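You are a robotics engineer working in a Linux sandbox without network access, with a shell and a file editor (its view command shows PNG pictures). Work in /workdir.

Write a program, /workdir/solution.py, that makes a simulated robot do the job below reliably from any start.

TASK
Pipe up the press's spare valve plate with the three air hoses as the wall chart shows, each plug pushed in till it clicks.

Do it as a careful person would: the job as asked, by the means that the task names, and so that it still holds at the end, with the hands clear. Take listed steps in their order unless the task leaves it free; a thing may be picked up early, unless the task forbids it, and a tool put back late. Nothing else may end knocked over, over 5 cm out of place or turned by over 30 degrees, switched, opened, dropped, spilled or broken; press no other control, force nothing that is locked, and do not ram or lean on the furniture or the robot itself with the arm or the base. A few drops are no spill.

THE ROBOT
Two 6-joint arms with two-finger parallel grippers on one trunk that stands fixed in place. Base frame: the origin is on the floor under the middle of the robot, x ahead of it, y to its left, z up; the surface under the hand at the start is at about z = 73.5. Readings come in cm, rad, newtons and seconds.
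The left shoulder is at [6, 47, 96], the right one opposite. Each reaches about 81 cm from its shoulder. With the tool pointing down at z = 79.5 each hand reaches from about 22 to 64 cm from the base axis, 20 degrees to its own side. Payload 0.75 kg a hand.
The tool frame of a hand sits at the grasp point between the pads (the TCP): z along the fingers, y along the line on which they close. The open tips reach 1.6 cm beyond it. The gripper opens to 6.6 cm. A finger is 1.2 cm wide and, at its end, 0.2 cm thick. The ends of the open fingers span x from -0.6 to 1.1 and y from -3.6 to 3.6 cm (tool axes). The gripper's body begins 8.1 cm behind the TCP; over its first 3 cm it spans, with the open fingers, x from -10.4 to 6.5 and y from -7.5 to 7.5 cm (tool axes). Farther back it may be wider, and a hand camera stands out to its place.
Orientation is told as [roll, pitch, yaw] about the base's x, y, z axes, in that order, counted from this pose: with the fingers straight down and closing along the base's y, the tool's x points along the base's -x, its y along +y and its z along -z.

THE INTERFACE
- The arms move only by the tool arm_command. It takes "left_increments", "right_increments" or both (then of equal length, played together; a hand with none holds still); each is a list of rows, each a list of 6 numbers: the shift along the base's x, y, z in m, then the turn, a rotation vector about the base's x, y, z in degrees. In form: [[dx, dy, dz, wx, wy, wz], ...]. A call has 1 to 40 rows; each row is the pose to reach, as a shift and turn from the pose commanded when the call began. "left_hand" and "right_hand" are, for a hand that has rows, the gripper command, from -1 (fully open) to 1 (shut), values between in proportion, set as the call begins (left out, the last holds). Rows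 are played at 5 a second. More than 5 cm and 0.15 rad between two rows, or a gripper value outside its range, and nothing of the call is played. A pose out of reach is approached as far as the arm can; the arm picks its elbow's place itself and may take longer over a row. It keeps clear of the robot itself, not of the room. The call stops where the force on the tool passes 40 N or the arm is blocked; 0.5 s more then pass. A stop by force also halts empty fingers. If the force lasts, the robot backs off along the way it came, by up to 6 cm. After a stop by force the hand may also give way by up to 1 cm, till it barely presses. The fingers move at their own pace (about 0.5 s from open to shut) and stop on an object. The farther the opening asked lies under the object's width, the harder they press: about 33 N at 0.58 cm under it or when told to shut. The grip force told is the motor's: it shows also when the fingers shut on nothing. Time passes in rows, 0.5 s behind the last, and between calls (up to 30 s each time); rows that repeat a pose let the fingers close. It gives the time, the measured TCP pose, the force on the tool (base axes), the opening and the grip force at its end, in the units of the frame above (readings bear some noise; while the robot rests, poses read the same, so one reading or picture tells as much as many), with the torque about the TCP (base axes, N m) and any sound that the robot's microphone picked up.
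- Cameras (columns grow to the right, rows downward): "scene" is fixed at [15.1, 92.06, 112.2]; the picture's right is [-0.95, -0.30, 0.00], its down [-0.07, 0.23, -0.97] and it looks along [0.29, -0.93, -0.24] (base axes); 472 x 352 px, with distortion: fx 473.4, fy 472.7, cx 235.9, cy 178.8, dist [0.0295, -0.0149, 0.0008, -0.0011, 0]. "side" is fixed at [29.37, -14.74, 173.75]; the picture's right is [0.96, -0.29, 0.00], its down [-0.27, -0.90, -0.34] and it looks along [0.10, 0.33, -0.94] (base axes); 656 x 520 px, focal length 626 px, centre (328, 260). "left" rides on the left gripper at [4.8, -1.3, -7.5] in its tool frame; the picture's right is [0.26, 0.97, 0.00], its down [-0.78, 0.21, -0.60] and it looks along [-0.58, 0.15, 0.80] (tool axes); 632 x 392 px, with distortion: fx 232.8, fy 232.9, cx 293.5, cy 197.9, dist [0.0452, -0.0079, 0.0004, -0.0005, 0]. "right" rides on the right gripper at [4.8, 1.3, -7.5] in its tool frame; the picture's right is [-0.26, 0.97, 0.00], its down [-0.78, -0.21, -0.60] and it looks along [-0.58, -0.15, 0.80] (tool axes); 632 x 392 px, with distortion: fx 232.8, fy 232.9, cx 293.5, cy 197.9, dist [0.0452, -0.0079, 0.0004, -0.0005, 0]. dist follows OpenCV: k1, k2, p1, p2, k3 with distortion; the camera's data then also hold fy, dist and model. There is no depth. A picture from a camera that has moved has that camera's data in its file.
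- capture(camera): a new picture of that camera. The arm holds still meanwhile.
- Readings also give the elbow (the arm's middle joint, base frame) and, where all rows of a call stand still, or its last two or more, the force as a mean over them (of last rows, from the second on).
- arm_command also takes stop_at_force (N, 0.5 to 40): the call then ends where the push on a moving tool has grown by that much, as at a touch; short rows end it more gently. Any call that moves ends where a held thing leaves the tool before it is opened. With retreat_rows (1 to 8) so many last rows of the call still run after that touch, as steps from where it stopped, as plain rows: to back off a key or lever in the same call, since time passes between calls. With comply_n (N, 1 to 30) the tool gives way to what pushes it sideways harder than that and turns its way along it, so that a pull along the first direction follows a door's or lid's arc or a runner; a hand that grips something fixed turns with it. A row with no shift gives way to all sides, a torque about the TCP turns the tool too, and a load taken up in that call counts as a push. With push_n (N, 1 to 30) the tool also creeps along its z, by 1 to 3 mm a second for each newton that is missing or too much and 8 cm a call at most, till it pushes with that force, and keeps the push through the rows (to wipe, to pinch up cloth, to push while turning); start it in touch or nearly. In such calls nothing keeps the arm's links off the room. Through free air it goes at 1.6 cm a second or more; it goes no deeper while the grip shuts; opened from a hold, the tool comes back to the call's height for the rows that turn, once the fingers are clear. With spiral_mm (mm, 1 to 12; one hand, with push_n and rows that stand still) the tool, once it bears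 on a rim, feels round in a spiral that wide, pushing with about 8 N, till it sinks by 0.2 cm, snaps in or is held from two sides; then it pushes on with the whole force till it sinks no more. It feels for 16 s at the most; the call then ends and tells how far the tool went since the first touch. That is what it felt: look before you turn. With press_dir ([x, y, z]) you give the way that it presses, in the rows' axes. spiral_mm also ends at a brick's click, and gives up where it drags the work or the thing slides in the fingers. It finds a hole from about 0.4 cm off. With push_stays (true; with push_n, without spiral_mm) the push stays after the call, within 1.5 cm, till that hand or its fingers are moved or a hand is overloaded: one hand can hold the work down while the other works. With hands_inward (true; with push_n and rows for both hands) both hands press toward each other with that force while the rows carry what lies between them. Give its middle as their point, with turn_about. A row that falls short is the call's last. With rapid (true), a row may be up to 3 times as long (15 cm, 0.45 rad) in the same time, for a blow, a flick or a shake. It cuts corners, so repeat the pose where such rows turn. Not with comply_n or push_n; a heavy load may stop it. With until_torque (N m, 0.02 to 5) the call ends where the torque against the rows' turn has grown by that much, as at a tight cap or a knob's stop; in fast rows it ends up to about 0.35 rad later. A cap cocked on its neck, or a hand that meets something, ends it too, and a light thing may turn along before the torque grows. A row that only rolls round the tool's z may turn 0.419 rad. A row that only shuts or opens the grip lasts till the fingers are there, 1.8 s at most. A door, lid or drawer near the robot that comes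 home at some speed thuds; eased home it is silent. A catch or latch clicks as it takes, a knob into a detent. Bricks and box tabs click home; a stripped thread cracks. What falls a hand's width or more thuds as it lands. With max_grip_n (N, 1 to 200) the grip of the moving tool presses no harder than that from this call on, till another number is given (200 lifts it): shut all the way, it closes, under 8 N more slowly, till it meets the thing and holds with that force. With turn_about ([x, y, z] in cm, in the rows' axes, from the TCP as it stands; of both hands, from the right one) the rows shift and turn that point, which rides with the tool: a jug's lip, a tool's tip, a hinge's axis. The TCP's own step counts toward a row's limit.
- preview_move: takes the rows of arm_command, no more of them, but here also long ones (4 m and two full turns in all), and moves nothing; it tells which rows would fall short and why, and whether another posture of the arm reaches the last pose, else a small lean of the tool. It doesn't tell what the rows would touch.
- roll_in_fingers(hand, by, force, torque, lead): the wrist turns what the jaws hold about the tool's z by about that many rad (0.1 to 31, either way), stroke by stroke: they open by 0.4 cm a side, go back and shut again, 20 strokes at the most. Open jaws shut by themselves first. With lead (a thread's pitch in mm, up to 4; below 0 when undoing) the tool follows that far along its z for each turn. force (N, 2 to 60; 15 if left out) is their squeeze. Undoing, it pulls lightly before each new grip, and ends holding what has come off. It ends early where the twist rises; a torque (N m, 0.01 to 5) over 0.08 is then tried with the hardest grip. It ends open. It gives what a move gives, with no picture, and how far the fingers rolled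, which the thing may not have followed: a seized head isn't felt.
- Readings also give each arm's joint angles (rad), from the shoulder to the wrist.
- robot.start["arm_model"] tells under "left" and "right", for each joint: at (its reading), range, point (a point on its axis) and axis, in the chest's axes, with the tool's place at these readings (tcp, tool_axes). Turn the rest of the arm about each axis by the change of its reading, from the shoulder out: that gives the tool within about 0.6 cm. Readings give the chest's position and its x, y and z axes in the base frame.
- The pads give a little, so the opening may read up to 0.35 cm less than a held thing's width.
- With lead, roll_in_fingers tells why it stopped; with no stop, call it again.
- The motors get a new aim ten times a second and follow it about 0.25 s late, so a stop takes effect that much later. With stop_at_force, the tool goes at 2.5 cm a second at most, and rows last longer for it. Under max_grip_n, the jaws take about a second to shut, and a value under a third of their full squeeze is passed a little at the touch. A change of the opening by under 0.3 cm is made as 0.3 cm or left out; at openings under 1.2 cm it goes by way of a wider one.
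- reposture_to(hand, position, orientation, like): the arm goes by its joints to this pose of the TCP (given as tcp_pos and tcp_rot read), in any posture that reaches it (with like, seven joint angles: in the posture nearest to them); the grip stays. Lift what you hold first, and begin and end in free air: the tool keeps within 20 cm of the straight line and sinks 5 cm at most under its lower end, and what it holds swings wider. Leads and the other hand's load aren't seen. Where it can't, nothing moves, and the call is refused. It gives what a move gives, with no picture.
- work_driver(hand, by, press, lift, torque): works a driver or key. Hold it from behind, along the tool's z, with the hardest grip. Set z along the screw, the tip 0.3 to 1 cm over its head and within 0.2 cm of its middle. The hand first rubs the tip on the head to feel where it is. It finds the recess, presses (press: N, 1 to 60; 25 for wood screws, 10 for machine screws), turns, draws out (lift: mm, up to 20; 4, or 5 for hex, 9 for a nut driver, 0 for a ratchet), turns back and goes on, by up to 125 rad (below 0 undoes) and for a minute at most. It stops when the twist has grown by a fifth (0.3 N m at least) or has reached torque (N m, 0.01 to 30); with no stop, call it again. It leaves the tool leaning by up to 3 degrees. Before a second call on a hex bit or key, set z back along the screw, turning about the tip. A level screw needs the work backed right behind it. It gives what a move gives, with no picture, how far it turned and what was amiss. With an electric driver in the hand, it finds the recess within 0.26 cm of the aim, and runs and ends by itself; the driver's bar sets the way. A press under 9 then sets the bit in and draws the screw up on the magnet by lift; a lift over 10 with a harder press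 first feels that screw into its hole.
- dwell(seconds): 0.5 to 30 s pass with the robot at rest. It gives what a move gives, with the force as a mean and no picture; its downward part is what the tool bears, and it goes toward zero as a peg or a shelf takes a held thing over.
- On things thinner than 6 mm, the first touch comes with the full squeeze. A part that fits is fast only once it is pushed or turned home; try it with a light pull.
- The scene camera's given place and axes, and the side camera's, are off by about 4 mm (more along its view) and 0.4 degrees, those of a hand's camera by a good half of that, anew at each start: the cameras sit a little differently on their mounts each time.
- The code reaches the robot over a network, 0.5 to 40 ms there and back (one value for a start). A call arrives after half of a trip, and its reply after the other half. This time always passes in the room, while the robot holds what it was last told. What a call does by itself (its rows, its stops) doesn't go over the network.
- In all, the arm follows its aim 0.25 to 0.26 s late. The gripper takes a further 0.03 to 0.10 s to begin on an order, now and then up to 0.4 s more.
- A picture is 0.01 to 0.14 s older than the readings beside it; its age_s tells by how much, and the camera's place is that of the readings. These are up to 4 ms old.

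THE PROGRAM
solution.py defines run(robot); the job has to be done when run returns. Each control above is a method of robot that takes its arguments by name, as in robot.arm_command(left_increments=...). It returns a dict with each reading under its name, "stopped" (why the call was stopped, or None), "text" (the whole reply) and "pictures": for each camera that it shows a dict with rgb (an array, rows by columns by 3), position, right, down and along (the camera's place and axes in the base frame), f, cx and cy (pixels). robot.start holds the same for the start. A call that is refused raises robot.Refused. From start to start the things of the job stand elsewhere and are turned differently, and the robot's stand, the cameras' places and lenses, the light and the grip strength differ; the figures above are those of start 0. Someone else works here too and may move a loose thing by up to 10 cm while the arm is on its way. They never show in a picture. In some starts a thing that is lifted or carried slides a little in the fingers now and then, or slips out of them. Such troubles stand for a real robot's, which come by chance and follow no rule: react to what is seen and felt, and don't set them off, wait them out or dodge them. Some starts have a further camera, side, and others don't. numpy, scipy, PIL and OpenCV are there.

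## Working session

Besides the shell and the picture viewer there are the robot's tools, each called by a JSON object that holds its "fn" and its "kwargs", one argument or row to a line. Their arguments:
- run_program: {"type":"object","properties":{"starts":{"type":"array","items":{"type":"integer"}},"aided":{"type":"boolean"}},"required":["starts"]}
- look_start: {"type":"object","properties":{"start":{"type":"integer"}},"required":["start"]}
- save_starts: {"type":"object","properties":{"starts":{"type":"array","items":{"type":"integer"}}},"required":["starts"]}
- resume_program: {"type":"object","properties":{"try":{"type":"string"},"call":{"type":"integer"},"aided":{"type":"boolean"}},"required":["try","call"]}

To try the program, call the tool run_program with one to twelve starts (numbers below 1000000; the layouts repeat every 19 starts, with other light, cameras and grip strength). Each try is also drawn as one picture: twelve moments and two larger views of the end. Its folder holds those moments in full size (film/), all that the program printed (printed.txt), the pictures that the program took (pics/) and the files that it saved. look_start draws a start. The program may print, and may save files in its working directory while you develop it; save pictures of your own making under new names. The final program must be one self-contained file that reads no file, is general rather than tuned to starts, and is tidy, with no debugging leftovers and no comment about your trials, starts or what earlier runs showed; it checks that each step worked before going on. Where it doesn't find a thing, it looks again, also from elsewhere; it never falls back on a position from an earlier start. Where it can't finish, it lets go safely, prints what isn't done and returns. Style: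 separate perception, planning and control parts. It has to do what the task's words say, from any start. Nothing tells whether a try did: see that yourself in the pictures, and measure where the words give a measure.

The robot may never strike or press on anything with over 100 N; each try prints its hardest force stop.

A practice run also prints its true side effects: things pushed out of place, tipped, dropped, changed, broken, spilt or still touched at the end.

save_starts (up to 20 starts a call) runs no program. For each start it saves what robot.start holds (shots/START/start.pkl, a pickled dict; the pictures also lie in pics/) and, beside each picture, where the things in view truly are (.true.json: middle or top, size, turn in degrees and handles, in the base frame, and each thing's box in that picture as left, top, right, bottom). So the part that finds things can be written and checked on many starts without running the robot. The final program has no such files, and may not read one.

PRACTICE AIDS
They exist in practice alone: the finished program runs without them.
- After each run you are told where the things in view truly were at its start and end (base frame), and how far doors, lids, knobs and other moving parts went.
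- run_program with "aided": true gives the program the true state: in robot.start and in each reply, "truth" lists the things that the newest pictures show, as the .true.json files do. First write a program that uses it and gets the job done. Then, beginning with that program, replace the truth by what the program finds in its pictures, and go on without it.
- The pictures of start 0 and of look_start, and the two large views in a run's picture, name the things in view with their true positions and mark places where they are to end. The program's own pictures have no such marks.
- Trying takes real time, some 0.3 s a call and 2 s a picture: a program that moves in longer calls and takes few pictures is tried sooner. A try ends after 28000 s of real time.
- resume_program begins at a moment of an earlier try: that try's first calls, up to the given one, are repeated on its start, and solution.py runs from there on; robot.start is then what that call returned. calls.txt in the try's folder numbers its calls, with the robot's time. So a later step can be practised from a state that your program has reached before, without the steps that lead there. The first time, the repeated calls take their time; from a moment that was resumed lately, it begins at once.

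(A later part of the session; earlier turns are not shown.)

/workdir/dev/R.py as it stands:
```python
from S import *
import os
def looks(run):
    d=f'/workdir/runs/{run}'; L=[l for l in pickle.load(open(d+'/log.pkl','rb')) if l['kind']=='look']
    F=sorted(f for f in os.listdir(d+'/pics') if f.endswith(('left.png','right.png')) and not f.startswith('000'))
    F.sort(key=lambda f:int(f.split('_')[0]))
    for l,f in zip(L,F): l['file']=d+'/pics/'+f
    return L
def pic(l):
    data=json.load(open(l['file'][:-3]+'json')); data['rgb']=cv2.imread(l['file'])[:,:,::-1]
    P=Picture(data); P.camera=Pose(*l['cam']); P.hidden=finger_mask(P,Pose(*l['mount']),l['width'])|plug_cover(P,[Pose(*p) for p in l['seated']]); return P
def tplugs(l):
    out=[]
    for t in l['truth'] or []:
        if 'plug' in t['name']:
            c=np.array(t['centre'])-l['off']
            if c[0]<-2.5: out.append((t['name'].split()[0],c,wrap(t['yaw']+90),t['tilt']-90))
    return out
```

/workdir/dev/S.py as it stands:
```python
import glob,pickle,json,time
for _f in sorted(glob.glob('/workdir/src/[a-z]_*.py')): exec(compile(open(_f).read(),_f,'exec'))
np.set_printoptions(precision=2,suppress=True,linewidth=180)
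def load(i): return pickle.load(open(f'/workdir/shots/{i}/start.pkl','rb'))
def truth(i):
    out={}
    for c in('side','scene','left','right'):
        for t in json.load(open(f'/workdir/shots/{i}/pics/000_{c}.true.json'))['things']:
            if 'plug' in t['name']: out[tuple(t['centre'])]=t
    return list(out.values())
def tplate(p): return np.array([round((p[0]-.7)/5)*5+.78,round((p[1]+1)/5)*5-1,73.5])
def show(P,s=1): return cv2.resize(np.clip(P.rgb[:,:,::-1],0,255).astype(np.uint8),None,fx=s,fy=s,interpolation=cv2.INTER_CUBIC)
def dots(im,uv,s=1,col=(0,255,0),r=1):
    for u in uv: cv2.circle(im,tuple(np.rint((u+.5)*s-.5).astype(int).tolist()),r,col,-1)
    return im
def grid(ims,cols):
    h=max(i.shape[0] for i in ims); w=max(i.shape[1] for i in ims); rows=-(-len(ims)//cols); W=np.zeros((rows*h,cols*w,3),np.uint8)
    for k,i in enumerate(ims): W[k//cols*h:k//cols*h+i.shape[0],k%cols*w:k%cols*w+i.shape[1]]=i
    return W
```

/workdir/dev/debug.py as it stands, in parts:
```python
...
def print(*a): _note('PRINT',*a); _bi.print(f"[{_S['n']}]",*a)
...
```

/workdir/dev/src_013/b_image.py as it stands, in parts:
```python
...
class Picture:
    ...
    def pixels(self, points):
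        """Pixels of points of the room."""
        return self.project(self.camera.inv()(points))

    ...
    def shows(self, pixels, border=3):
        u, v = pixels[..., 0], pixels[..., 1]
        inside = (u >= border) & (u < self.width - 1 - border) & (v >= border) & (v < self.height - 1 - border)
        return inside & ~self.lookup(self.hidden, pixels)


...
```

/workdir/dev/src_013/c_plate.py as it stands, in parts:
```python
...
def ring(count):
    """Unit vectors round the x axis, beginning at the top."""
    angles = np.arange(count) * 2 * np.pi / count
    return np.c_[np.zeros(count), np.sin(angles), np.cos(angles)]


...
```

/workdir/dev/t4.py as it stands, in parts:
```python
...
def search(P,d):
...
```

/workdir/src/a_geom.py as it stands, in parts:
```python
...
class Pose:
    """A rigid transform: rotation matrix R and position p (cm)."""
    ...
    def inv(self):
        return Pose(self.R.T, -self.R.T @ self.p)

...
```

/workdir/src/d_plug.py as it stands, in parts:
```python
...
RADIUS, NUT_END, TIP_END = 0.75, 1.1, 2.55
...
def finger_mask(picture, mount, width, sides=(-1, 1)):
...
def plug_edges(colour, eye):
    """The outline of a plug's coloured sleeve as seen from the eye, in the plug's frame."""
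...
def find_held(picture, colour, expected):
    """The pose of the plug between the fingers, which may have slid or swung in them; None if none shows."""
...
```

```bash
cd /workdir/dev; cat > w2.py <<'E'
from R import *
import glob,sys,re
for d in sorted(glob.glob(f'/workdir/runs/{sys.argv[1]}_*')):
    L=pickle.load(open(d+'/log.pkl','rb')); groups=[]; last=None
    for l in L:
        if l['kind']=='cmd':
            if l['phase']=='push':
                if last!='push': groups.append([])
                groups[-1].append(l)
            last=l['phase']
    for g in groups:
        k=next((i for i,l in enumerate(g) if l['heard']),None); j=(k-1) if k else len(g)-1
        t=g[j]['truth']; e=g[-1]['truth']
        print(d.split('/')[-1][9:],g[0]['n'],g[0]['arm'][0],'y%4.0f'%t[1],'steps',len(g),'click',k,'F',g[j]['force'].round(0),'maxF %.0f'%max(np.linalg.norm(l['force']) for l in g),'true x %.2f z %.2f yaw %d pitch %d'%(t[0],t[2],t[3],t[4]),'end %.2f'%e[0])
E
python w2.py 016
```

```text
35 72 l y  22 steps 24 click 21 F [-27.   4.   3.] maxF 28 true x -1.58 z 4.58 yaw 0 pitch -2 end -1.18
35 141 l y  12 steps 24 click 21 F [-20.   2.  -0.] maxF 26 true x -1.48 z 4.57 yaw 0 pitch -2 end -1.18
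35 212 l y  -8 steps 24 click None F [-24.   3.   1.] maxF 27 true x -1.38 z 4.60 yaw 0 pitch -2 end -1.38
35 281 l y   7 steps 22 click 20 F [-27.   6.   2.] maxF 28 true x -1.58 z 4.57 yaw 0 pitch -2 end -1.18
35 349 l y   2 steps 20 click 16 F [-16.   4.   1.] maxF 25 true x -1.38 z 4.50 yaw 0 pitch 0 end -1.18
35 413 r y -18 steps 24 click None F [-25. -13.  -2.] maxF 29 true x -1.88 z 4.62 yaw -3 pitch -4 end -1.88
35 478 l y  -8 steps 12 click 8 F [-16.   9.   2.] maxF 20 true x -1.38 z 4.53 yaw 1 pitch -1 end -1.18
36 49 l y  22 steps 22 click 19 F [-28.   5.   4.] maxF 28 true x -1.58 z 4.50 yaw 0 pitch -1 end -1.18
36 143 l y  12 steps 20 click 17 F [-25.   3.   2.] maxF 26 true x -1.58 z 4.50 yaw 0 pitch 1 end -1.18
36 214 l y   2 steps 20 click 17 F [-26.   7.   3.] maxF 29 true x -1.58 z 4.50 yaw 0 pitch 0 end -1.18
36 281 l y -18 steps 16 click 13 F [-19.   9.   1.] maxF 31 true x -1.38 z 4.58 yaw 0 pitch -1 end -1.18
36 356 l y  -8 steps 22 click 18 F [-16.   0.   2.] maxF 29 true x -1.58 z 4.50 yaw 1 pitch 1 end -1.18
36 430 l y   7 steps 24 click 22 F [-26.   5.  -1.] maxF 29 true x -1.58 z 4.47 yaw 0 pitch 1 end -1.18
37 54 l y  22 steps 22 click 19 F [-27.   4.   3.] maxF 27 true x -1.58 z 4.50 yaw -1 pitch -1 end -1.18
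37 149 l y  12 steps 24 click 20 F [-25.   4.   2.] maxF 25 true x -1.58 z 4.47 yaw 0 pitch 1 end -1.18
37 218 l y  -8 steps 20 click 18 F [-28.  15.   4.] maxF 32 true x -1.58 z 4.60 yaw 0 pitch -2 end -1.18
37 304 l y   7 steps 18 click 14 F [-23.   6.   3.] maxF 26 true x -1.58 z 4.50 yaw 0 pitch 0 end -1.18
37 364 l y   2 steps 20 click 17 F [-27.  10.   5.] maxF 29 true x -1.58 z 4.50 yaw 1 pitch 0 end -1.18
37 427 r y -18 steps 26 click 23 F [-31.  -9.  -1.] maxF 32 true x -1.58 z 4.60 yaw -2 pitch -2 end -1.18
38 40 l y  22 steps 22 click 19 F [-28.   2.   6.] maxF 31 true x -1.68 z 4.60 yaw 0 pitch -3 end -1.18
38 126 l y  12 steps 18 click 16 F [-24.   3.   7.] maxF 25 true x -1.58 z 4.57 yaw 0 pitch -2 end -1.18
38 186 l y  -8 steps 22 click 20 F [-26.   7.   3.] maxF 27 true x -1.58 z 4.50 yaw 0 pitch 0 end -1.18
38 252 l y   7 steps 24 click 21 F [-20.   1.  -1.] maxF 24 true x -1.68 z 4.53 yaw 0 pitch -1 end -1.18
38 349 l y   2 steps 28 click 27 F [-25.  -3.   4.] maxF 30 true x -1.58 z 4.60 yaw 1 pitch -3 end -1.18
38 430 l y -18 steps 24 click 21 F [-26.   9.   2.] maxF 30 true x -1.58 z 4.53 yaw 0 pitch -1 end -1.18
39 38 l y  22 steps 22 click 20 F [-24.   0.   3.] maxF 25 true x -1.58 z 4.50 yaw 0 pitch 0 end -1.18
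39 123 l y  12 steps 20 click 17 F [-13.  -3.   5.] maxF 20 true x -1.58 z 4.50 yaw 0 pitch 1 end -1.18
39 188 r y -18 steps 28 click None F [-3. -3.  3.] maxF 38 true x -2.08 z 4.97 yaw -6 pitch -12 end -2.08
39 315 r y -18 steps 24 click 21 F [-23.  -2.   1.] maxF 31 true x -1.58 z 4.50 yaw 0 pitch 0 end -1.18
39 386 l y   2 steps 20 click 17 F [-22.   3.   5.] maxF 24 true x -1.58 z 4.50 yaw 1 pitch -1 end -1.18
39 449 l y  -8 steps 20 click 17 F [-25.  10.   4.] maxF 28 true x -1.58 z 4.50 yaw 0 pitch 1 end -1.18
39 513 l y   7 steps 18 click 16 F [-24.   2.   4.] maxF 25 true x -1.58 z 4.50 yaw 0 pitch 0 end -1.18
40 39 l y   2 steps 22 click 19 F [-21.   3.   3.] maxF 24 true x -1.58 z 4.50 yaw 0 pitch 1 end -1.18
40 133 l y -18 steps 20 click 17 F [-24.  13.   2.] maxF 28 true x -1.58 z 4.50 yaw 1 pitch 1 end -1.18
40 236 l y  22 steps 22 click 19 F [-25.   0.   4.] maxF 25 true x -1.58 z 4.50 yaw -1 pitch 0 end -1.18
40 325 l y  12 steps 26 click 23 F [-18.  -0.  -3.] maxF 26 true x -1.38 z 4.50 yaw -1 pitch 0 end -1.18
40 397 l y  -8 steps 26 click 23 F [-24.   3.   0.] maxF 27 true x -1.58 z 4.50 yaw 0 pitch 0 end -1.18
40 469 l y   7 steps 22 click 20 F [-21.   3.   1.] maxF 23 true x -1.58 z 4.47 yaw -1 pitch 1 end -1.18
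41 39 l y  22 steps 22 click 19 F [-20.  -1.  -1.] maxF 22 true x -1.38 z 4.50 yaw 0 pitch 0 end -1.18
41 126 l y  12 steps 26 click 23 F [-28.   1.   0.] maxF 28 true x -1.58 z 4.50 yaw 0 pitch 1 end -1.18
41 198 l y  -8 steps 18 click 15 F [-21.   7.   6.] maxF 29 true x -1.58 z 4.47 yaw 1 pitch 1 end -1.18
41 260 l y   7 steps 22 click 18 F [-29.   6.   2.] maxF 30 true x -1.58 z 4.47 yaw 0 pitch 0 end -1.18
41 326 l y   2 steps 22 click 19 F [-21.   2.   3.] maxF 29 true x -1.58 z 4.50 yaw 0 pitch 0 end -1.18
41 392 l y -18 steps 18 click 16 F [-26.  11.   4.] maxF 29 true x -1.58 z 4.53 yaw 0 pitch -1 end -1.18
42 100 l y  22 steps 20 click 18 F [-17.   3.   1.] maxF 26 true x -1.38 z 4.50 yaw 0 pitch 0 end -1.18
42 173 l y  12 steps 22 click 19 F [-14.  -2.  -1.] maxF 23 true x -1.38 z 4.50 yaw 0 pitch 0 end -1.18
42 239 l y  -8 steps 20 click 16 F [-24.  10.   5.] maxF 28 true x -1.58 z 4.47 yaw 0 pitch 1 end -1.18
42 302 l y   7 steps 22 click 19 F [-19.   0.   1.] maxF 25 true x -1.58 z 4.50 yaw 0 pitch 1 end -1.18
42 370 l y   2 steps 22 click 19 F [-24.   6.   1.] maxF 27 true x -1.58 z 4.47 yaw 0 pitch 0 end -1.18
42 437 r y -18 steps 22 click 19 F [-17.   1.   2.] maxF 29 true x -1.38 z 4.43 yaw 1 pitch 2 end -1.18
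43 80 l y  22 steps 30 click 29 F [-27.   0.  -1.] maxF 34 true x -1.38 z 4.60 yaw 1 pitch -2 end -1.18
43 160 l y  12 steps 18 click 15 F [-16.   2.   6.] maxF 22 true x -1.58 z 4.50 yaw 0 pitch 0 end -1.28
43 220 l y  -8 steps 22 click 19 F [-21.   4.   3.] maxF 29 true x -1.58 z 4.53 yaw 0 pitch -1 end -1.18
43 286 l y   7 steps 20 click 18 F [-20.   2.   3.] maxF 24 true x -1.58 z 4.50 yaw 0 pitch 0 end -1.18
43 353 l y   2 steps 20 click 16 F [-18.   4.   1.] maxF 26 true x -1.38 z 4.50 yaw 0 pitch 0 end -1.18
43 416 r y -18 steps 24 click 21 F [-23.  -1.   3.] maxF 28 true x -1.58 z 4.57 yaw -1 pitch -1 end -1.18
44 82 l y   2 steps 38 click None F [-35.   4.  -1.] maxF 35 true x -1.38 z 4.60 yaw 0 pitch -3 end -1.38
44 172 r y -18 steps 34 click None F [1. 3. 5.] maxF 39 true x -1.68 z 4.62 yaw -3 pitch -4 end -1.68
44 240 r y -18 steps 39 click None F [1. 2. 3.] maxF 37 true x -1.78 z 4.68 yaw -2 pitch -4 end -1.78
44 314 r y -18 steps 26 click None F [-23.  -0.  -4.] maxF 31 true x -1.38 z 4.60 yaw -1 pitch -2 end -1.38
44 411 l y  22 steps 24 click 22 F [-20.   2.  -1.] maxF 27 true x -1.38 z 4.58 yaw 0 pitch -2 end -1.18
44 503 l y  12 steps 20 click 17 F [-23.   4.   2.] maxF 23 true x -1.58 z 4.50 yaw 0 pitch -1 end -1.28
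44 569 l y  -8 steps 26 click 23 F [-23.   0.   8.] maxF 30 true x -1.58 z 4.60 yaw 1 pitch -3 end -1.18
44 643 l y   7 steps 22 click 20 F [-19.  -2.  -5.] maxF 24 true x -1.38 z 4.57 yaw 0 pitch -1 end -1.18
44 709 r y -18 steps 10 click 6 F [-17.  -9.   4.] maxF 22 true x -1.38 z 4.57 yaw -2 pitch -2 end -1.18
45 76 l y  22 steps 24 click 21 F [-21.  -1.   2.] maxF 24 true x -1.58 z 4.50 yaw -1 pitch 0 end -1.18
45 148 l y  12 steps 20 click 17 F [-21.   2.   2.] maxF 23 true x -1.58 z 4.47 yaw 0 pitch 1 end -1.18
45 211 l y  -8 steps 20 click 17 F [-16.   3.  -0.] maxF 25 true x -1.58 z 4.42 yaw 0 pitch 1 end -1.18
45 275 l y   7 steps 20 click 18 F [-24.   6.  -0.] maxF 27 true x -1.58 z 4.50 yaw 0 pitch 1 end -1.18
45 338 l y   2 steps 20 click 17 F [-16.  -0.   5.] maxF 21 true x -1.58 z 4.50 yaw 0 pitch 0 end -1.18
45 406 r y -18 steps 31 click None F [-4. -4.  1.] maxF 39 true x -1.88 z 4.72 yaw -4 pitch -6 end -1.88
45 468 r y -18 steps 18 click 15 F [-21.  -7.   5.] maxF 24 true x -1.58 z 4.57 yaw -1 pitch -2 end -1.18
46 79 l y  22 steps 26 click 23 F [-26.   0.   0.] maxF 28 true x -1.58 z 4.50 yaw 0 pitch 0 end -1.18
46 153 l y  12 steps 24 click 21 F [-16.   0.  -4.] maxF 22 true x -1.38 z 4.50 yaw 0 pitch 0 end -1.18
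46 222 l y   2 steps 22 click 18 F [-24.   5.   2.] maxF 27 true x -1.58 z 4.58 yaw 1 pitch -1 end -1.18
46 288 l y -18 steps 22 click 21 F [-24.   8.   4.] maxF 26 true x -1.58 z 4.58 yaw -1 pitch -2 end -1.18
46 355 l y  -8 steps 22 click 19 F [-25.   5.   4.] maxF 30 true x -1.68 z 4.60 yaw 1 pitch -3 end -1.18
46 421 l y   7 steps 22 click 21 F [-24.   4.   6.] maxF 28 true x -1.58 z 4.60 yaw 1 pitch -3 end -1.18
```

```bash
cd /workdir/runs; f(){ awk -v a=$2 -v b=$3 '{n=substr($0,2,3)+0} n>=a&&n<=b' $1/notes.txt | sed -E 's/ +/ /g; s/stopped in row.*hand\): //' | cut -c1-170 | grep -v " press"; echo; }; f 016_start39 168 232; f 016_start45 385 452
```

```text
[169] grip 0.0 tcp [-11.7 -14.68 1.84] F [ 1.5 1.21 -0.3 ] w 1.34
[171] hold [-0.63 -0.01 1.53] 23.7 plug [-10.68 -15.27 2.18 -20.26 1.63] F [ 5. 6.9 -5. ] w 1.34 true [-10.88 -15.3 2.4 -20. 0. ] 54
[171] picked plug [-10.68 -15.27 2.18 -20.26 1.63] F [ 5. 6.9 -5. ] w 1.34 true [-10.88 -15.3 2.4 -20. 0. ]
[174] hold [-0.63 -0.01 1.52] 23.7 plug [ -7.34 -17.85 7.59 -0.04 -0.94] F [ 8.2 9.9 -4.3] w 1.34 true [ -7.48 -17.9 7.72 -1. -2. ] 159
[174] INSERT ROD (np.float64(0.23105334756063525), 5)
[176] hold [-0.64 -0.01 1.53] 23.1 plug [ -5.29 -17.99 5.81 0.09 0.73] F [-8.3 -7.9 1.9] w 1.34 true [ -5.48 -18. 5.92 0. -1. ] 126
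[178] hold [-0.65 -0.01 1.54] 22.7 plug [ -4.31 -17.95 4.4 0.13 0.45] F [-8.8 -8. 2. ] w 1.34 true [ -4.48 -18. 4.53 0. -1. ] 115
[180] hold [-0.65 -0.01 1.54] 22.7 plug [ -3.69 -18.04 4.43 -0.15 -0.12] F [-9.3 -9.3 1. ] w 1.34 true [ -3.88 -18. 4.57 -1. -2. ] 117
[182] hold [-0.66 -0.01 1.55] 22.3 plug [ -3.22 -17.99 4.27 -0.21 0.35] F [-9.2 -8.9 1.7] w 1.34 true [ -3.38 -18. 4.4 -1. -2. ] 119
[184] hold [-0.65 -0.01 1.55] 22.5 plug [ -3.21 -17.94 4.41 0.21 -0.36] F [-9.5 -8.7 1. ] w 1.34 true [ -3.38 -17.9 4.57 0. -2. ] 115
[187] hold [-0.65 -0.01 1.54] 22.4 plug [ -2.39 -17.94 4.2 -0.19 -0.22] F [-13.1 -10.4 1.2] w 1.34 true [ -2.58 -17.9 4.32 -1. -2. ] 119
[187] enter True plug [ -2.39 -17.94 4.2 -0.19 -0.22] F [-13.1 -10.4 1.2] w 1.34 true [ -2.58 -17.9 4.32 -1. -2. ]
[190] hold [-0.64 -0.01 1.54] 22.6 plug [ -2.4 -17.94 4.2 -0.05 -0.41] F [-11.5 -6.1 2.8] w 1.34 true [ -2.58 -17.9 4.38 -1. -2. ] 119
[193] hold [-0.64 -0.01 1.53] 22.6 plug [ -2.4 -17.92 4.19 -0.07 -0.35] F [-9.3 -1.8 3.8] w 1.34 true [ -2.58 -17.9 4.32 -1. -2. ] 119
[196] hold [-0.64 -0.01 1.53] 22.6 plug [ -2.41 -17.9 4.16 0.13 -0.11] F [-14.3 -3.7 2. ] w 1.34 true [ -2.58 -17.9 4.3 -1. -2. ] 115
[199] hold [-0.64 -0.01 1.53] 22.4 plug [ -2.41 -17.9 4.14 0.14 0.02] F [-14.8 -2.5 0.4] w 1.34 true [ -2.58 -17.9 4.28 -1. -2. ] 117
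[202] hold [-0.64 -0.01 1.53] 22.7 plug [ -2.41 -17.88 4.15 0.04 -0.48] F [-9.6 4.2 0.5] w 1.34 true [ -2.58 -17.9 4.28 -1. -2. ] 118
[205] hold [-0.63 -0.01 1.52] 22.8 plug [ -2.42 -17.87 4.14 -0.09 -0.49] F [-12. 4.2 -1.1] w 1.34 true [ -2.58 -17.9 4.28 -1. -2. ] 120
[208] hold [-0.63 -0. 1.52] 22.8 plug [ -2.42 -17.92 4.15 0.46 -0.27] F [-10.2 7.9 -2.8] w 1.34 true [ -2.58 -17.9 4.28 0. -2. ] 117
[211] hold [-0.64 -0.01 1.53] 22.6 plug [ -2.4 -17.94 4.15 0.38 -0.16] F [-13. 6.3 -4.9] w 1.34 true [ -2.58 -17.9 4.28 0. -2. ] 117
[214] hold [-0.63 -0. 1.54] 23.5 plug [ -2.39 -17.99 4.2 0.44 -1.18] F [-20.4 0.8 -5.5] w 1.34 true [ -2.58 -18. 4.32 0. -3. ] 117
[217] hold [-0.57 -0. 1.54] 26.1 plug [ -2.41 -17.99 4.3 0.13 -3.77] F [-21.8 2.4 -2.8] w 1.34 true [ -2.58 -18. 4.43 -1. -5. ] 118
[220] hold [-0.48 -0. 1.51] 28.1 plug [ -2.43 -17.97 4.39 -0.17 -5.6 ] F [-22.2 4.6 0.2] w 1.34 true [ -2.58 -18. 4.5 -2. -7. ] 121
[223] hold [-0.41 -0.01 1.5 ] 29.4 plug [ -2.41 -17.99 4.44 -0.14 -6.8 ] F [-26. 0.4 1.7] w 1.34 true [ -2.58 -18. 4.57 -2. -8. ] 123
[226] hold [-0.17 0.01 1.42] 35.0 plug [ -1.99 -18.05 4.87 1.49 -12.04] F [-34.3 -9.1 -1.5] w 1.28 true [ -2.08 -18.1 4.97 -5. -12. ] 120
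[228] >> the force on the tool passed its limit at 40 N (the readings are from after the stop); the commanded pose is now the measured one None
[229] hold [-0.16 0. 1.39] 34.3 plug [ -2. -18.02 4.87 0.77 -11.61] F [-2.9 -2.5 3.2] w 1.28 true [ -2.08 -18. 4.97 -6. -12. ] 120
[229] home False

[386] no plate fit
[386] hold [-0.68 -0.01 1.46] 19.4 plug [ -9.06 -14.87 2.3 -40.58 0.57] F [ 1.7 3.9 -6.1] w 1.27 true [ -9.58 -15. 2.32 -40. -1. ] None
[386] picked plug [ -9.06 -14.87 2.3 -40.58 0.57] F [ 1.7 3.9 -6.1] w 1.27 true [ -9.58 -15. 2.32 -40. -1. ]
[389] hold [-0.68 -0. 1.44] 20.0 plug [ -7.25 -17.68 7.91 0.67 -1.95] F [ 5.6 9.7 -3.8] w 1.27 true [ -7.48 -17.7 7.97 -1. -2. ] 79
[389] INSERT ROD (0.0, 0)
[391] hold [-0.68 -0.01 1.44] 19.6 plug [ -5.3 -18.17 5.36 0.23 0.38] F [-5.5 -6.9 2.9] w 1.27 true [ -5.48 -18.2 5.47 -1. -1. ] 78
[393] hold [-0.7 -0. 1.46] 19.1 plug [ -4.41 -17.94 4.35 0.4 0.92] F [-5.5 -5.7 3. ] w 1.27 true [ -4.58 -18. 4.5 -1. -1. ] 81
[395] hold [-0.7 0. 1.45] 19.1 plug [ -3.6 -17.97 4.5 0.3 -0.28] F [-6.3 -8.3 1.5] w 1.27 true [ -3.78 -18. 4.62 -1. -2. ] 82
[397] hold [-0.69 0. 1.45] 19.1 plug [ -3.15 -18.02 4.35 -0.13 -0.23] F [-6.9 -7.3 2. ] w 1.27 true [ -3.28 -18. 4.47 -2. -2. ] 82
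[399] hold [-0.7 -0. 1.46] 18.7 plug [ -2.95 -17.95 4.35 0.2 0.55] F [-5.9 -7.7 1.3] w 1.27 true [ -3.08 -17.9 4.5 -1. -2. ] 79
[405] hold [-0.7 -0.01 1.47] 18.2 plug [ -2.4 -17.94 4.23 0.54 0.25] F [-15.9 -5.5 3.4] w 1.27 true [ -2.58 -17.9 4.38 -1. -2. ] 73
[405] enter True plug [ -2.4 -17.94 4.23 0.54 0.25] F [-15.9 -5.5 3.4] w 1.27 true [ -2.58 -17.9 4.38 -1. -2. ]
[408] hold [-0.69 -0.01 1.46] 18.0 plug [ -2.41 -17.91 4.22 -0.39 0.35] F [-16.8 -2.1 5.2] w 1.27 true [ -2.58 -17.9 4.38 -2. -2. ] 74
[411] hold [-0.69 -0.02 1.45] 17.9 plug [ -2.41 -17.92 4.21 -0.29 0.36] F [-19.7 -3.6 3.4] w 1.27 true [ -2.58 -17.9 4.38 -2. -2. ] 75
[414] hold [-0.71 -0.03 1.49] 16.9 plug [ -2.39 -17.93 4.17 -0.21 1.1 ] F [-18.9 1.3 4.3] w 1.27 true [ -2.58 -17.9 4.32 -2. -2. ] 75
[417] hold [-0.71 -0.02 1.48] 17.1 plug [ -2.39 -17.92 4.17 -0.25 0.79] F [-20.1 2. 3.6] w 1.27 true [ -2.58 -17.9 4.32 -2. -2. ] 73
[420] hold [-0.69 -0.02 1.47] 17.5 plug [ -2.4 -17.94 4.18 -0.38 0.46] F [-24.8 -2.9 -0.8] w 1.27 true [ -2.58 -17.9 4.32 -2. -2. ] 77
[423] hold [-0.67 -0.01 1.47] 18.1 plug [ -2.41 -17.94 4.2 -0.36 0.14] F [-20.3 5.9 -1. ] w 1.27 true [ -2.58 -17.9 4.38 -2. -2. ] 74
[426] hold [-0.66 -0.01 1.44] 18.6 plug [ -2.44 -17.95 4.22 0.04 -0.36] F [-27.9 -1.2 -1.6] w 1.27 true [ -2.58 -17.9 4.38 -1. -2. ] 74
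[429] hold [-0.65 -0. 1.43] 19.0 plug [ -2.44 -17.94 4.24 0. -0.77] F [-28.5 -0.4 -2.8] w 1.27 true [ -2.58 -17.9 4.38 -2. -3. ] 73
[432] hold [-0.65 -0. 1.46] 19.6 plug [ -2.41 -17.95 4.25 0.03 -1.44] F [-27.4 3.1 -2.6] w 1.27 true [ -2.58 -17.9 4.4 -2. -3. ] 72
[435] hold [-0.6 -0.01 1.45] 21.0 plug [ -2.43 -17.92 4.32 -0.65 -2.81] F [-34.2 -5.2 -0.6] w 1.27 true [ -2.58 -17.9 4.47 -3. -4. ] 75
[438] hold [-0.58 -0.01 1.47] 21.9 plug [ -2.4 -17.9 4.36 -0.8 -3.65] F [-34.6 -3.9 -1.2] w 1.27 true [ -2.58 -17.9 4.5 -3. -5. ] 71
[441] hold [-0.54 -0.01 1.45] 23.3 plug [ -2.42 -17.89 4.41 -1.13 -4.99] F [-34.6 -4.1 1. ] w 1.27 true [ -2.58 -17.9 4.53 -4. -6. ] 75
[444] hold [-0.54 -0.03 1.47] 23.4 plug [ -2.41 -17.89 4.43 -1.37 -5.14] F [-34.2 -5.2 2.2] w 1.27 true [ -2.58 -17.9 4.57 -4. -7. ] 75
[447] hold [-0.45 -0.01 1.47] 24.9 plug [ -1.73 -18.01 4.6 -0.58 -6.21] F [-28.8 -1.3 -3.4] w 1.27 true [ -1.88 -18. 4.72 -3. -7. ] 68
[450] hold [-0.44 -0.01 1.45] 25.1 plug [ -1.75 -17.99 4.63 -1.06 -6.74] F [-37.1 -10.6 -0.7] w 1.27 true [ -1.88 -18. 4.78 -4. -7. ] 67
[451] >> the force on the tool passed its limit at 40 N (the readings are from after the stop); the commanded pose is now the measured one None
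[452] hold [-0.47 -0.01 1.45] 23.4 plug [ -1.74 -17.96 4.59 -1.01 -5.23] F [-3.8 -4.4 1.4] w 1.27 true [ -1.88 -17.9 4.72 -4. -6. ] 68
[452] home False
```

```bash
cd /workdir/dev; cat > w3.py <<'E'
from R import *
import glob,sys,re
for d in sorted(glob.glob(f'/workdir/runs/{sys.argv[1]}_*')):
    cur=[];arm=col=None; out=[]
    for line in open(d+'/notes.txt'):
        if 'PICK' in line: w=line.split(); col=w[w.index('PICK')+1]; arm='left' if 'left' in line else 'right'; tilt=w[w.index('tilt')+1]
        if 'INSERT' in line: cur=[]; port=line.split('INSERT')[1].split()[0]
        m=re.search(r'hold \[(.*?)\].*plug \[(.*?)\].*true \[(.*?)\]',line)
        if m: h,e,t=[np.array(g.split(),float) for g in m.groups()]; cur.append(e-t)
        if '   enter' in line and cur:
            b=np.mean(cur[1:],0) if len(cur)>1 else cur[0]; print(d.split('/')[-1][9:],arm[0],col[0],'%4s'%port,'tilt',tilt,'bias',b,'tip z %.2f y %.2f'%(b[2]+2.55*np.radians(b[4]),b[1]+2.55*np.radians(b[3])),line.split('enter')[1].split()[0]); cur=[]
E
python w3.py 016
```

```text
35 l r  OUT tilt 20 bias [ 0.09 -0.03 -0.19  0.03  0.55] tip z -0.17 y -0.02 False
35 l r  OUT tilt 20 bias [ 0.11 -0.01 -0.17  0.08  1.05] tip z -0.12 y -0.01 True
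35 l r    P tilt 20 bias [ 0.13  0.01 -0.15 -0.04 -0.42] tip z -0.17 y 0.01 True
35 l b  CAP tilt 30 bias [ 0.24 -0.   -0.21 -0.82  0.91] tip z -0.17 y -0.04 True
35 l b    A tilt 20 bias [ 0.11 -0.   -0.17 -0.55  0.17] tip z -0.17 y -0.03 True
35 l y    B tilt 30 bias [ 0.06 -0.   -0.1   0.14 -0.  ] tip z -0.10 y 0.01 True
35 r y  ROD tilt 20 bias [ 1.78 -0.2  -0.3   0.78  1.26] tip z -0.25 y -0.16 True
36 l r  OUT tilt 20 bias [ 0.18  0.01 -0.14  0.17  0.23] tip z -0.13 y 0.02 False
36 l r  OUT tilt 20 bias [ 0.18  0.03 -0.18  0.58 -0.04] tip z -0.18 y 0.06 True
36 l r    P tilt 20 bias [ 0.04  0.   -0.08 -0.75 -2.01] tip z -0.16 y -0.03 True
36 l y    B tilt 20 bias [ 0.13 -0.02 -0.09 -0.04 -0.48] tip z -0.11 y -0.02 True
36 l y  ROD tilt 35 bias [ 0.02 -0.02 -0.07 -0.71 -0.03] tip z -0.07 y -0.05 True
36 l b  CAP tilt 30 bias [ 0.11 -0.02 -0.06 -0.02 -1.03] tip z -0.10 y -0.02 False
36 l b  CAP tilt 30 bias [ 0.08  0.01 -0.07  0.02 -0.83] tip z -0.11 y 0.01 True
36 l b    A tilt 20 bias [ 0.16  0.   -0.19  0.15 -0.65] tip z -0.22 y 0.01 True
37 l r  OUT tilt 20 bias [ 0.19  0.02 -0.17  0.14  0.22] tip z -0.16 y 0.03 True
37 l r    P tilt 20 bias [ 0.09 -0.03 -0.13 -1.   -1.63] tip z -0.20 y -0.07 True
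37 l b  CAP tilt 30 bias [ 0.1  -0.02 -0.12 -0.12  0.  ] tip z -0.12 y -0.03 True
37 l b    A tilt 20 bias [ 0.06 -0.02 -0.15  0.62 -2.  ] tip z -0.24 y 0.01 False
37 l b    A tilt 20 bias [ 0.07 -0.04 -0.15  0.71 -2.05] tip z -0.25 y -0.01 True
37 l y    B tilt 30 bias [ 0.05 -0.03 -0.07 -0.42  0.47] tip z -0.05 y -0.04 True
37 r y  ROD tilt 20 bias [ 0.19 -0.02 -0.14  1.23  1.79] tip z -0.07 y 0.03 True
38 l r  OUT tilt 15 bias [ 0.09  0.03 -0.16  0.02  0.21] tip z -0.15 y 0.03 True
38 l r    P tilt 20 bias [ 0.1  -0.   -0.15 -0.23 -0.8 ] tip z -0.19 y -0.01 True
38 l b  CAP tilt 30 bias [ 0.18  0.01 -0.16  0.2   0.22] tip z -0.15 y 0.02 True
38 l b    A tilt 20 bias [ 0.11 -0.02 -0.19  0.18 -0.9 ] tip z -0.23 y -0.01 True
38 l y    B tilt 30 bias [ 0.18  0.01 -0.16 -0.59  1.89] tip z -0.07 y -0.01 True
38 l y  ROD tilt 30 bias [ 0.05 -0.02 -0.08 -0.71  0.12] tip z -0.07 y -0.06 True
39 l r  OUT tilt 20 bias [ 0.02  0.02 -0.11 -0.02 -0.41] tip z -0.13 y 0.01 True
39 l r    P tilt 20 bias [ 0.05 -0.   -0.11 -0.29 -1.02] tip z -0.16 y -0.02 True
39 r y  ROD tilt 25 bias [ 0.18 -0.01 -0.14  0.56  1.82] tip z -0.05 y 0.01 True
39 r y  ROD tilt 25 bias [ 0.14  0.   -0.11  1.35  1.11] tip z -0.06 y 0.07 False
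39 r y  ROD tilt 25 bias [ 0.09  0.03 -0.09  0.5   0.37] tip z -0.07 y 0.05 False
39 r y  ROD tilt 25 bias [ 0.21 -0.   -0.14  0.24  2.03] tip z -0.05 y 0.01 True
39 l y    B tilt 25 bias [ 0.12 -0.01 -0.13 -1.11  1.27] tip z -0.07 y -0.06 True
39 l b  CAP tilt 30 bias [ 0.15 -0.   -0.16 -0.11 -0.02] tip z -0.16 y -0.01 True
39 l b    A tilt 20 bias [ 0.07  0.02 -0.14  0.04 -0.89] tip z -0.18 y 0.02 True
40 l y    B tilt 15 bias [ 0.08 -0.01 -0.13  0.12 -1.95] tip z -0.22 y -0.00 True
40 l y  ROD tilt 25 bias [ 0.06 -0.03 -0.08 -0.22 -1.02] tip z -0.13 y -0.04 False
40 l y  ROD tilt 25 bias [ 0.06 -0.03 -0.07 -0.34 -1.  ] tip z -0.11 y -0.04 True
40 l r  OUT tilt 15 bias [ 0.16  0.01 -0.19  0.88 -1.66] tip z -0.26 y 0.05 True
40 l r    P tilt 20 bias [ 0.11 -0.01 -0.16 -1.13 -3.38] tip z -0.31 y -0.06 True
40 l b  CAP tilt 25 bias [ 0.09 -0.   -0.11 -0.36 -1.13] tip z -0.16 y -0.02 True
40 l b    A tilt 20 bias [ 0.06 -0.03 -0.16  1.6  -3.24] tip z -0.30 y 0.04 True
41 l r  OUT tilt 15 bias [ 0.11 -0.01 -0.17 -0.14 -0.05] tip z -0.17 y -0.02 True
41 l r    P tilt 20 bias [ 0.14  0.   -0.16 -0.17 -1.66] tip z -0.24 y -0.01 True
41 l b  CAP tilt 25 bias [ 0.1  -0.01 -0.11 -0.02 -1.03] tip z -0.15 y -0.01 True
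41 l b    A tilt 20 bias [ 0.13 -0.02 -0.18  0.15 -1.04] tip z -0.22 y -0.01 True
41 l y    B tilt 20 bias [ 0.1  -0.01 -0.1  -0.01 -0.39] tip z -0.12 y -0.01 True
41 l y  ROD tilt 25 bias [ 0.07 -0.01 -0.08 -0.74 -0.21] tip z -0.08 y -0.04 True
42 l r  OUT tilt 20 bias [ 0.13  0.   -0.16 -0.06  0.27] tip z -0.15 y -0.00 True
42 l r    P tilt 15 bias [ 0.12  0.03 -0.16 -0.01 -0.73] tip z -0.19 y 0.03 True
42 l b  CAP tilt 30 bias [ 0.11 -0.01 -0.11 -0.04 -1.14] tip z -0.16 y -0.02 True
42 l b    A tilt 20 bias [ 0.05 -0.05 -0.16  0.19 -0.84] tip z -0.19 y -0.05 True
42 l y    B tilt 30 bias [ 0.08  0.   -0.12 -0.06  0.09] tip z -0.11 y -0.00 True
42 r y  ROD tilt 20 bias [ 0.15 -0.04 -0.13  0.63  1.24] tip z -0.07 y -0.01 True
43 l r  OUT tilt 20 bias [ 0.06  0.02 -0.14  0.18  0.4 ] tip z -0.12 y 0.03 True
43 l r    P tilt 20 bias [ 0.1   0.   -0.13  0.1  -0.9 ] tip z -0.17 y 0.01 True
43 l b  CAP tilt 30 bias [ 0.15 -0.01 -0.17  0.17  0.17] tip z -0.16 y -0.00 True
43 l b    A tilt 20 bias [ 0.1  -0.03 -0.17  0.02  0.08] tip z -0.16 y -0.02 True
43 l y    B tilt 25 bias [ 0.08 -0.01 -0.11 -0.21  0.33] tip z -0.09 y -0.01 True
43 r y  ROD tilt 20 bias [ 0.15 -0.01 -0.11  1.15  0.88] tip z -0.08 y 0.05 True
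44 l y    B tilt 25 bias [ 0.15  0.01 -0.14 -0.18  1.28] tip z -0.08 y 0.00 False
44 l y    B tilt 25 bias [ 0.15  0.02 -0.15 -0.47  1.04] tip z -0.10 y 0.00 True
44 r y  ROD tilt 20 bias [ 0.24 -0.01 -0.22  1.08  2.16] tip z -0.12 y 0.04 True
44 r y  ROD tilt 20 bias [ 0.17  0.02 -0.16  2.02  2.04] tip z -0.06 y 0.11 True
44 r y  ROD tilt 20 bias [ 0.15  0.01 -0.14  2.    1.65] tip z -0.07 y 0.09 True
44 l r  OUT tilt 20 bias [ 0.09  0.   -0.18 -0.13  0.77] tip z -0.15 y -0.00 True
44 l r    P tilt 20 bias [ 0.15  0.02 -0.16 -0.01  0.27] tip z -0.15 y 0.02 True
44 l b  CAP tilt 30 bias [ 0.21 -0.01 -0.18 -0.63  0.52] tip z -0.15 y -0.04 True
44 l b    A tilt 20 bias [ 0.09  0.02 -0.19 -0.25 -0.56] tip z -0.21 y 0.01 True
45 l r  OUT tilt 15 bias [ 0.12  0.04 -0.2   0.26 -1.41] tip z -0.26 y 0.05 False
45 l r  OUT tilt 15 bias [ 0.14  0.04 -0.22  0.09 -0.17] tip z -0.22 y 0.05 True
45 l r    P tilt 15 bias [ 0.06  0.   -0.12 -0.49 -1.8 ] tip z -0.20 y -0.02 True
45 l b  CAP tilt 25 bias [ 0.04  0.02 -0.07 -0.14 -1.59] tip z -0.15 y 0.01 True
45 l b    A tilt 20 bias [ 0.04 -0.   -0.13  0.67 -1.84] tip z -0.21 y 0.03 True
45 l y    B tilt 20 bias [ 0.09 -0.   -0.13 -0.39  0.02] tip z -0.13 y -0.02 True
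45 r y  ROD tilt 20 bias [ 0.16 -0.   -0.14  1.46  2.04] tip z -0.05 y 0.06 True
45 r y  ROD tilt 20 bias [ 0.17 -0.02 -0.14  1.76  1.51] tip z -0.07 y 0.06 True
46 l r  OUT tilt 15 bias [ 0.08  0.02 -0.18  0.03  0.6 ] tip z -0.15 y 0.03 True
46 l r    P tilt 20 bias [ 0.08  0.04 -0.17  0.26 -0.15] tip z -0.17 y 0.06 True
46 l y    B tilt 20 bias [ 0.1   0.   -0.11 -0.26  0.78] tip z -0.08 y -0.01 True
46 l y  ROD tilt 30 bias [ 0.14  0.   -0.12 -0.47  1.07] tip z -0.07 y -0.02 True
46 l b  CAP tilt 25 bias [ 0.16  0.03 -0.16 -0.48 -0.51] tip z -0.18 y 0.01 True
46 l b    A tilt 20 bias [ 0.09 -0.   -0.16  0.12 -0.59] tip z -0.19 y 0.00 True
```

```bash
cd /workdir/dev; cat > w4.py <<'E'
from R import *
import sys
ims=[]
for spec in sys.argv[1:]:
    run,n=spec.split(':'); l={l['n']:l for l in looks(run)}[int(n)]; P=pic(l); M=Pose(*l['mount']); cam=P.camera; P.camera=M
    P.hidden=finger_mask(P,M,l['width'],(-1 if l['arm']=='left' else 1,)); h=find_held(P,l['colour'],Pose(*l['hold']))
    e=plug_edges(l['colour'],h.inv()(M.p)); px=P.pixels(h(e.point)); s=4
    im=dots(show(P,s),px[P.shows(px)],s,r=2); im=dots(im,P.pixels(h(TIP_END*X+0.3*ring(16))),s,(255,0,255),1); im=dots(im,P.pixels(h(NUT_END*X+0.7*ring(16))),s,(255,255,0),1)
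    c=(P.pixels(h.p)*s).astype(int); ims.append(im[c[1]-290:c[1]+230,c[0]-160:c[0]+160])
cv2.imwrite('/workdir/v/a.png',grid(ims,4))
E
grep -n "hold" ../runs/016_start40/notes.txt | awk '{print $1,$2}' | tr '\n' ' ' | cut -c1-1500; python w4.py 016_start39:184 016_start45:399 016_start44:72 016_start38:32 016_start37:294 016_start41:117 016_start42:229 016_start46:70 2>&1 | tail -3
```

```text
10:[ 24] 12:[ 27] 14:[ 29] 15:[ 31] 16:[ 33] 17:[ 35] 18:[ 38] 22:[ 41] 25:[ 44] 28:[ 47] 31:[ 50] 34:[ 53] 37:[ 56] 40:[ 59] 43:[ 62] 46:[ 65] 50:[ 68] 53:[ 71] 62:[ 98] 64:[101] hold 66:[103] hold 67:[105] hold 68:[107] hold 69:[109] hold 73:[115] hold 75:[119] hold 76:[121] hold 77:[123] hold 78:[125] hold 79:[127] hold 80:[129] hold 81:[132] hold 85:[135] hold 88:[138] hold 91:[141] hold 94:[144] hold 97:[147] hold 100:[150] hold 103:[153] hold 106:[156] hold 110:[159] hold 113:[162] hold 122:[190] hold 132:[221] hold 134:[224] hold 136:[226] hold 137:[228] hold 138:[230] hold 139:[232] hold 140:[235] hold 144:[238] hold 147:[241] hold 150:[244] hold 153:[247] hold 156:[250] hold 159:[253] hold 162:[256] hold 165:[259] hold 168:[262] hold 172:[265] hold 175:[268] hold 186:[287] hold 196:[310] hold 198:[313] hold 200:[315] hold 201:[317] hold 202:[319] hold 203:[321] hold 204:[324] hold 208:[327] hold 211:[330] hold 214:[333] hold 217:[336] hold 220:[339] hold 223:[342] hold 226:[345] hold 229:[348] hold 232:[351] hold 235:[354] hold 238:[357] hold 242:[360] hold 245:[363] hold 256:[382] hold 258:[385] hold 260:[387] hold 261:[389] hold 262:[391] hold 263:[393] hold 264:[396] hold 268:[399] hold 271:[402] hold 274:[405] hold 277:[408] hold 280:[411] hold 283:[414] hold 286:[417] hold 289:[420] hold 292:[423] hold 295:[426] hold 298:[429] hold 302:[432] hold 305:[435] hold 318:[454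] hold 320:[457] hold 322:[459] hold 323:[461] hold 324:[463] hold 325:[465] hold 326:[468] ho
    run,n=spec.split(':'); l={l['n']:l for l in looks(run)}[int(n)]; P=pic(l); M=Pose(*l['mount']); cam=P.camera; P.camera=M
                             ~~~~~~~~~~~~~~~~~~~~~~~~~~~~~~^^^^^^^^
KeyError: 32
```

```bash
cd /workdir/dev; sed -i "s/l={l\['n'\]:l for l in looks(run)}\[int(n)\]/l=min(looks(run),key=lambda l:abs(l['n']-int(n)))/" w4.py; python w4.py 016_start39:184 016_start45:399 016_start44:72 016_start38:34 016_start40:463 016_start40:319 016_start42:232 016_start46:72 2>&1 | tail -3
```

```text
(no output)
```

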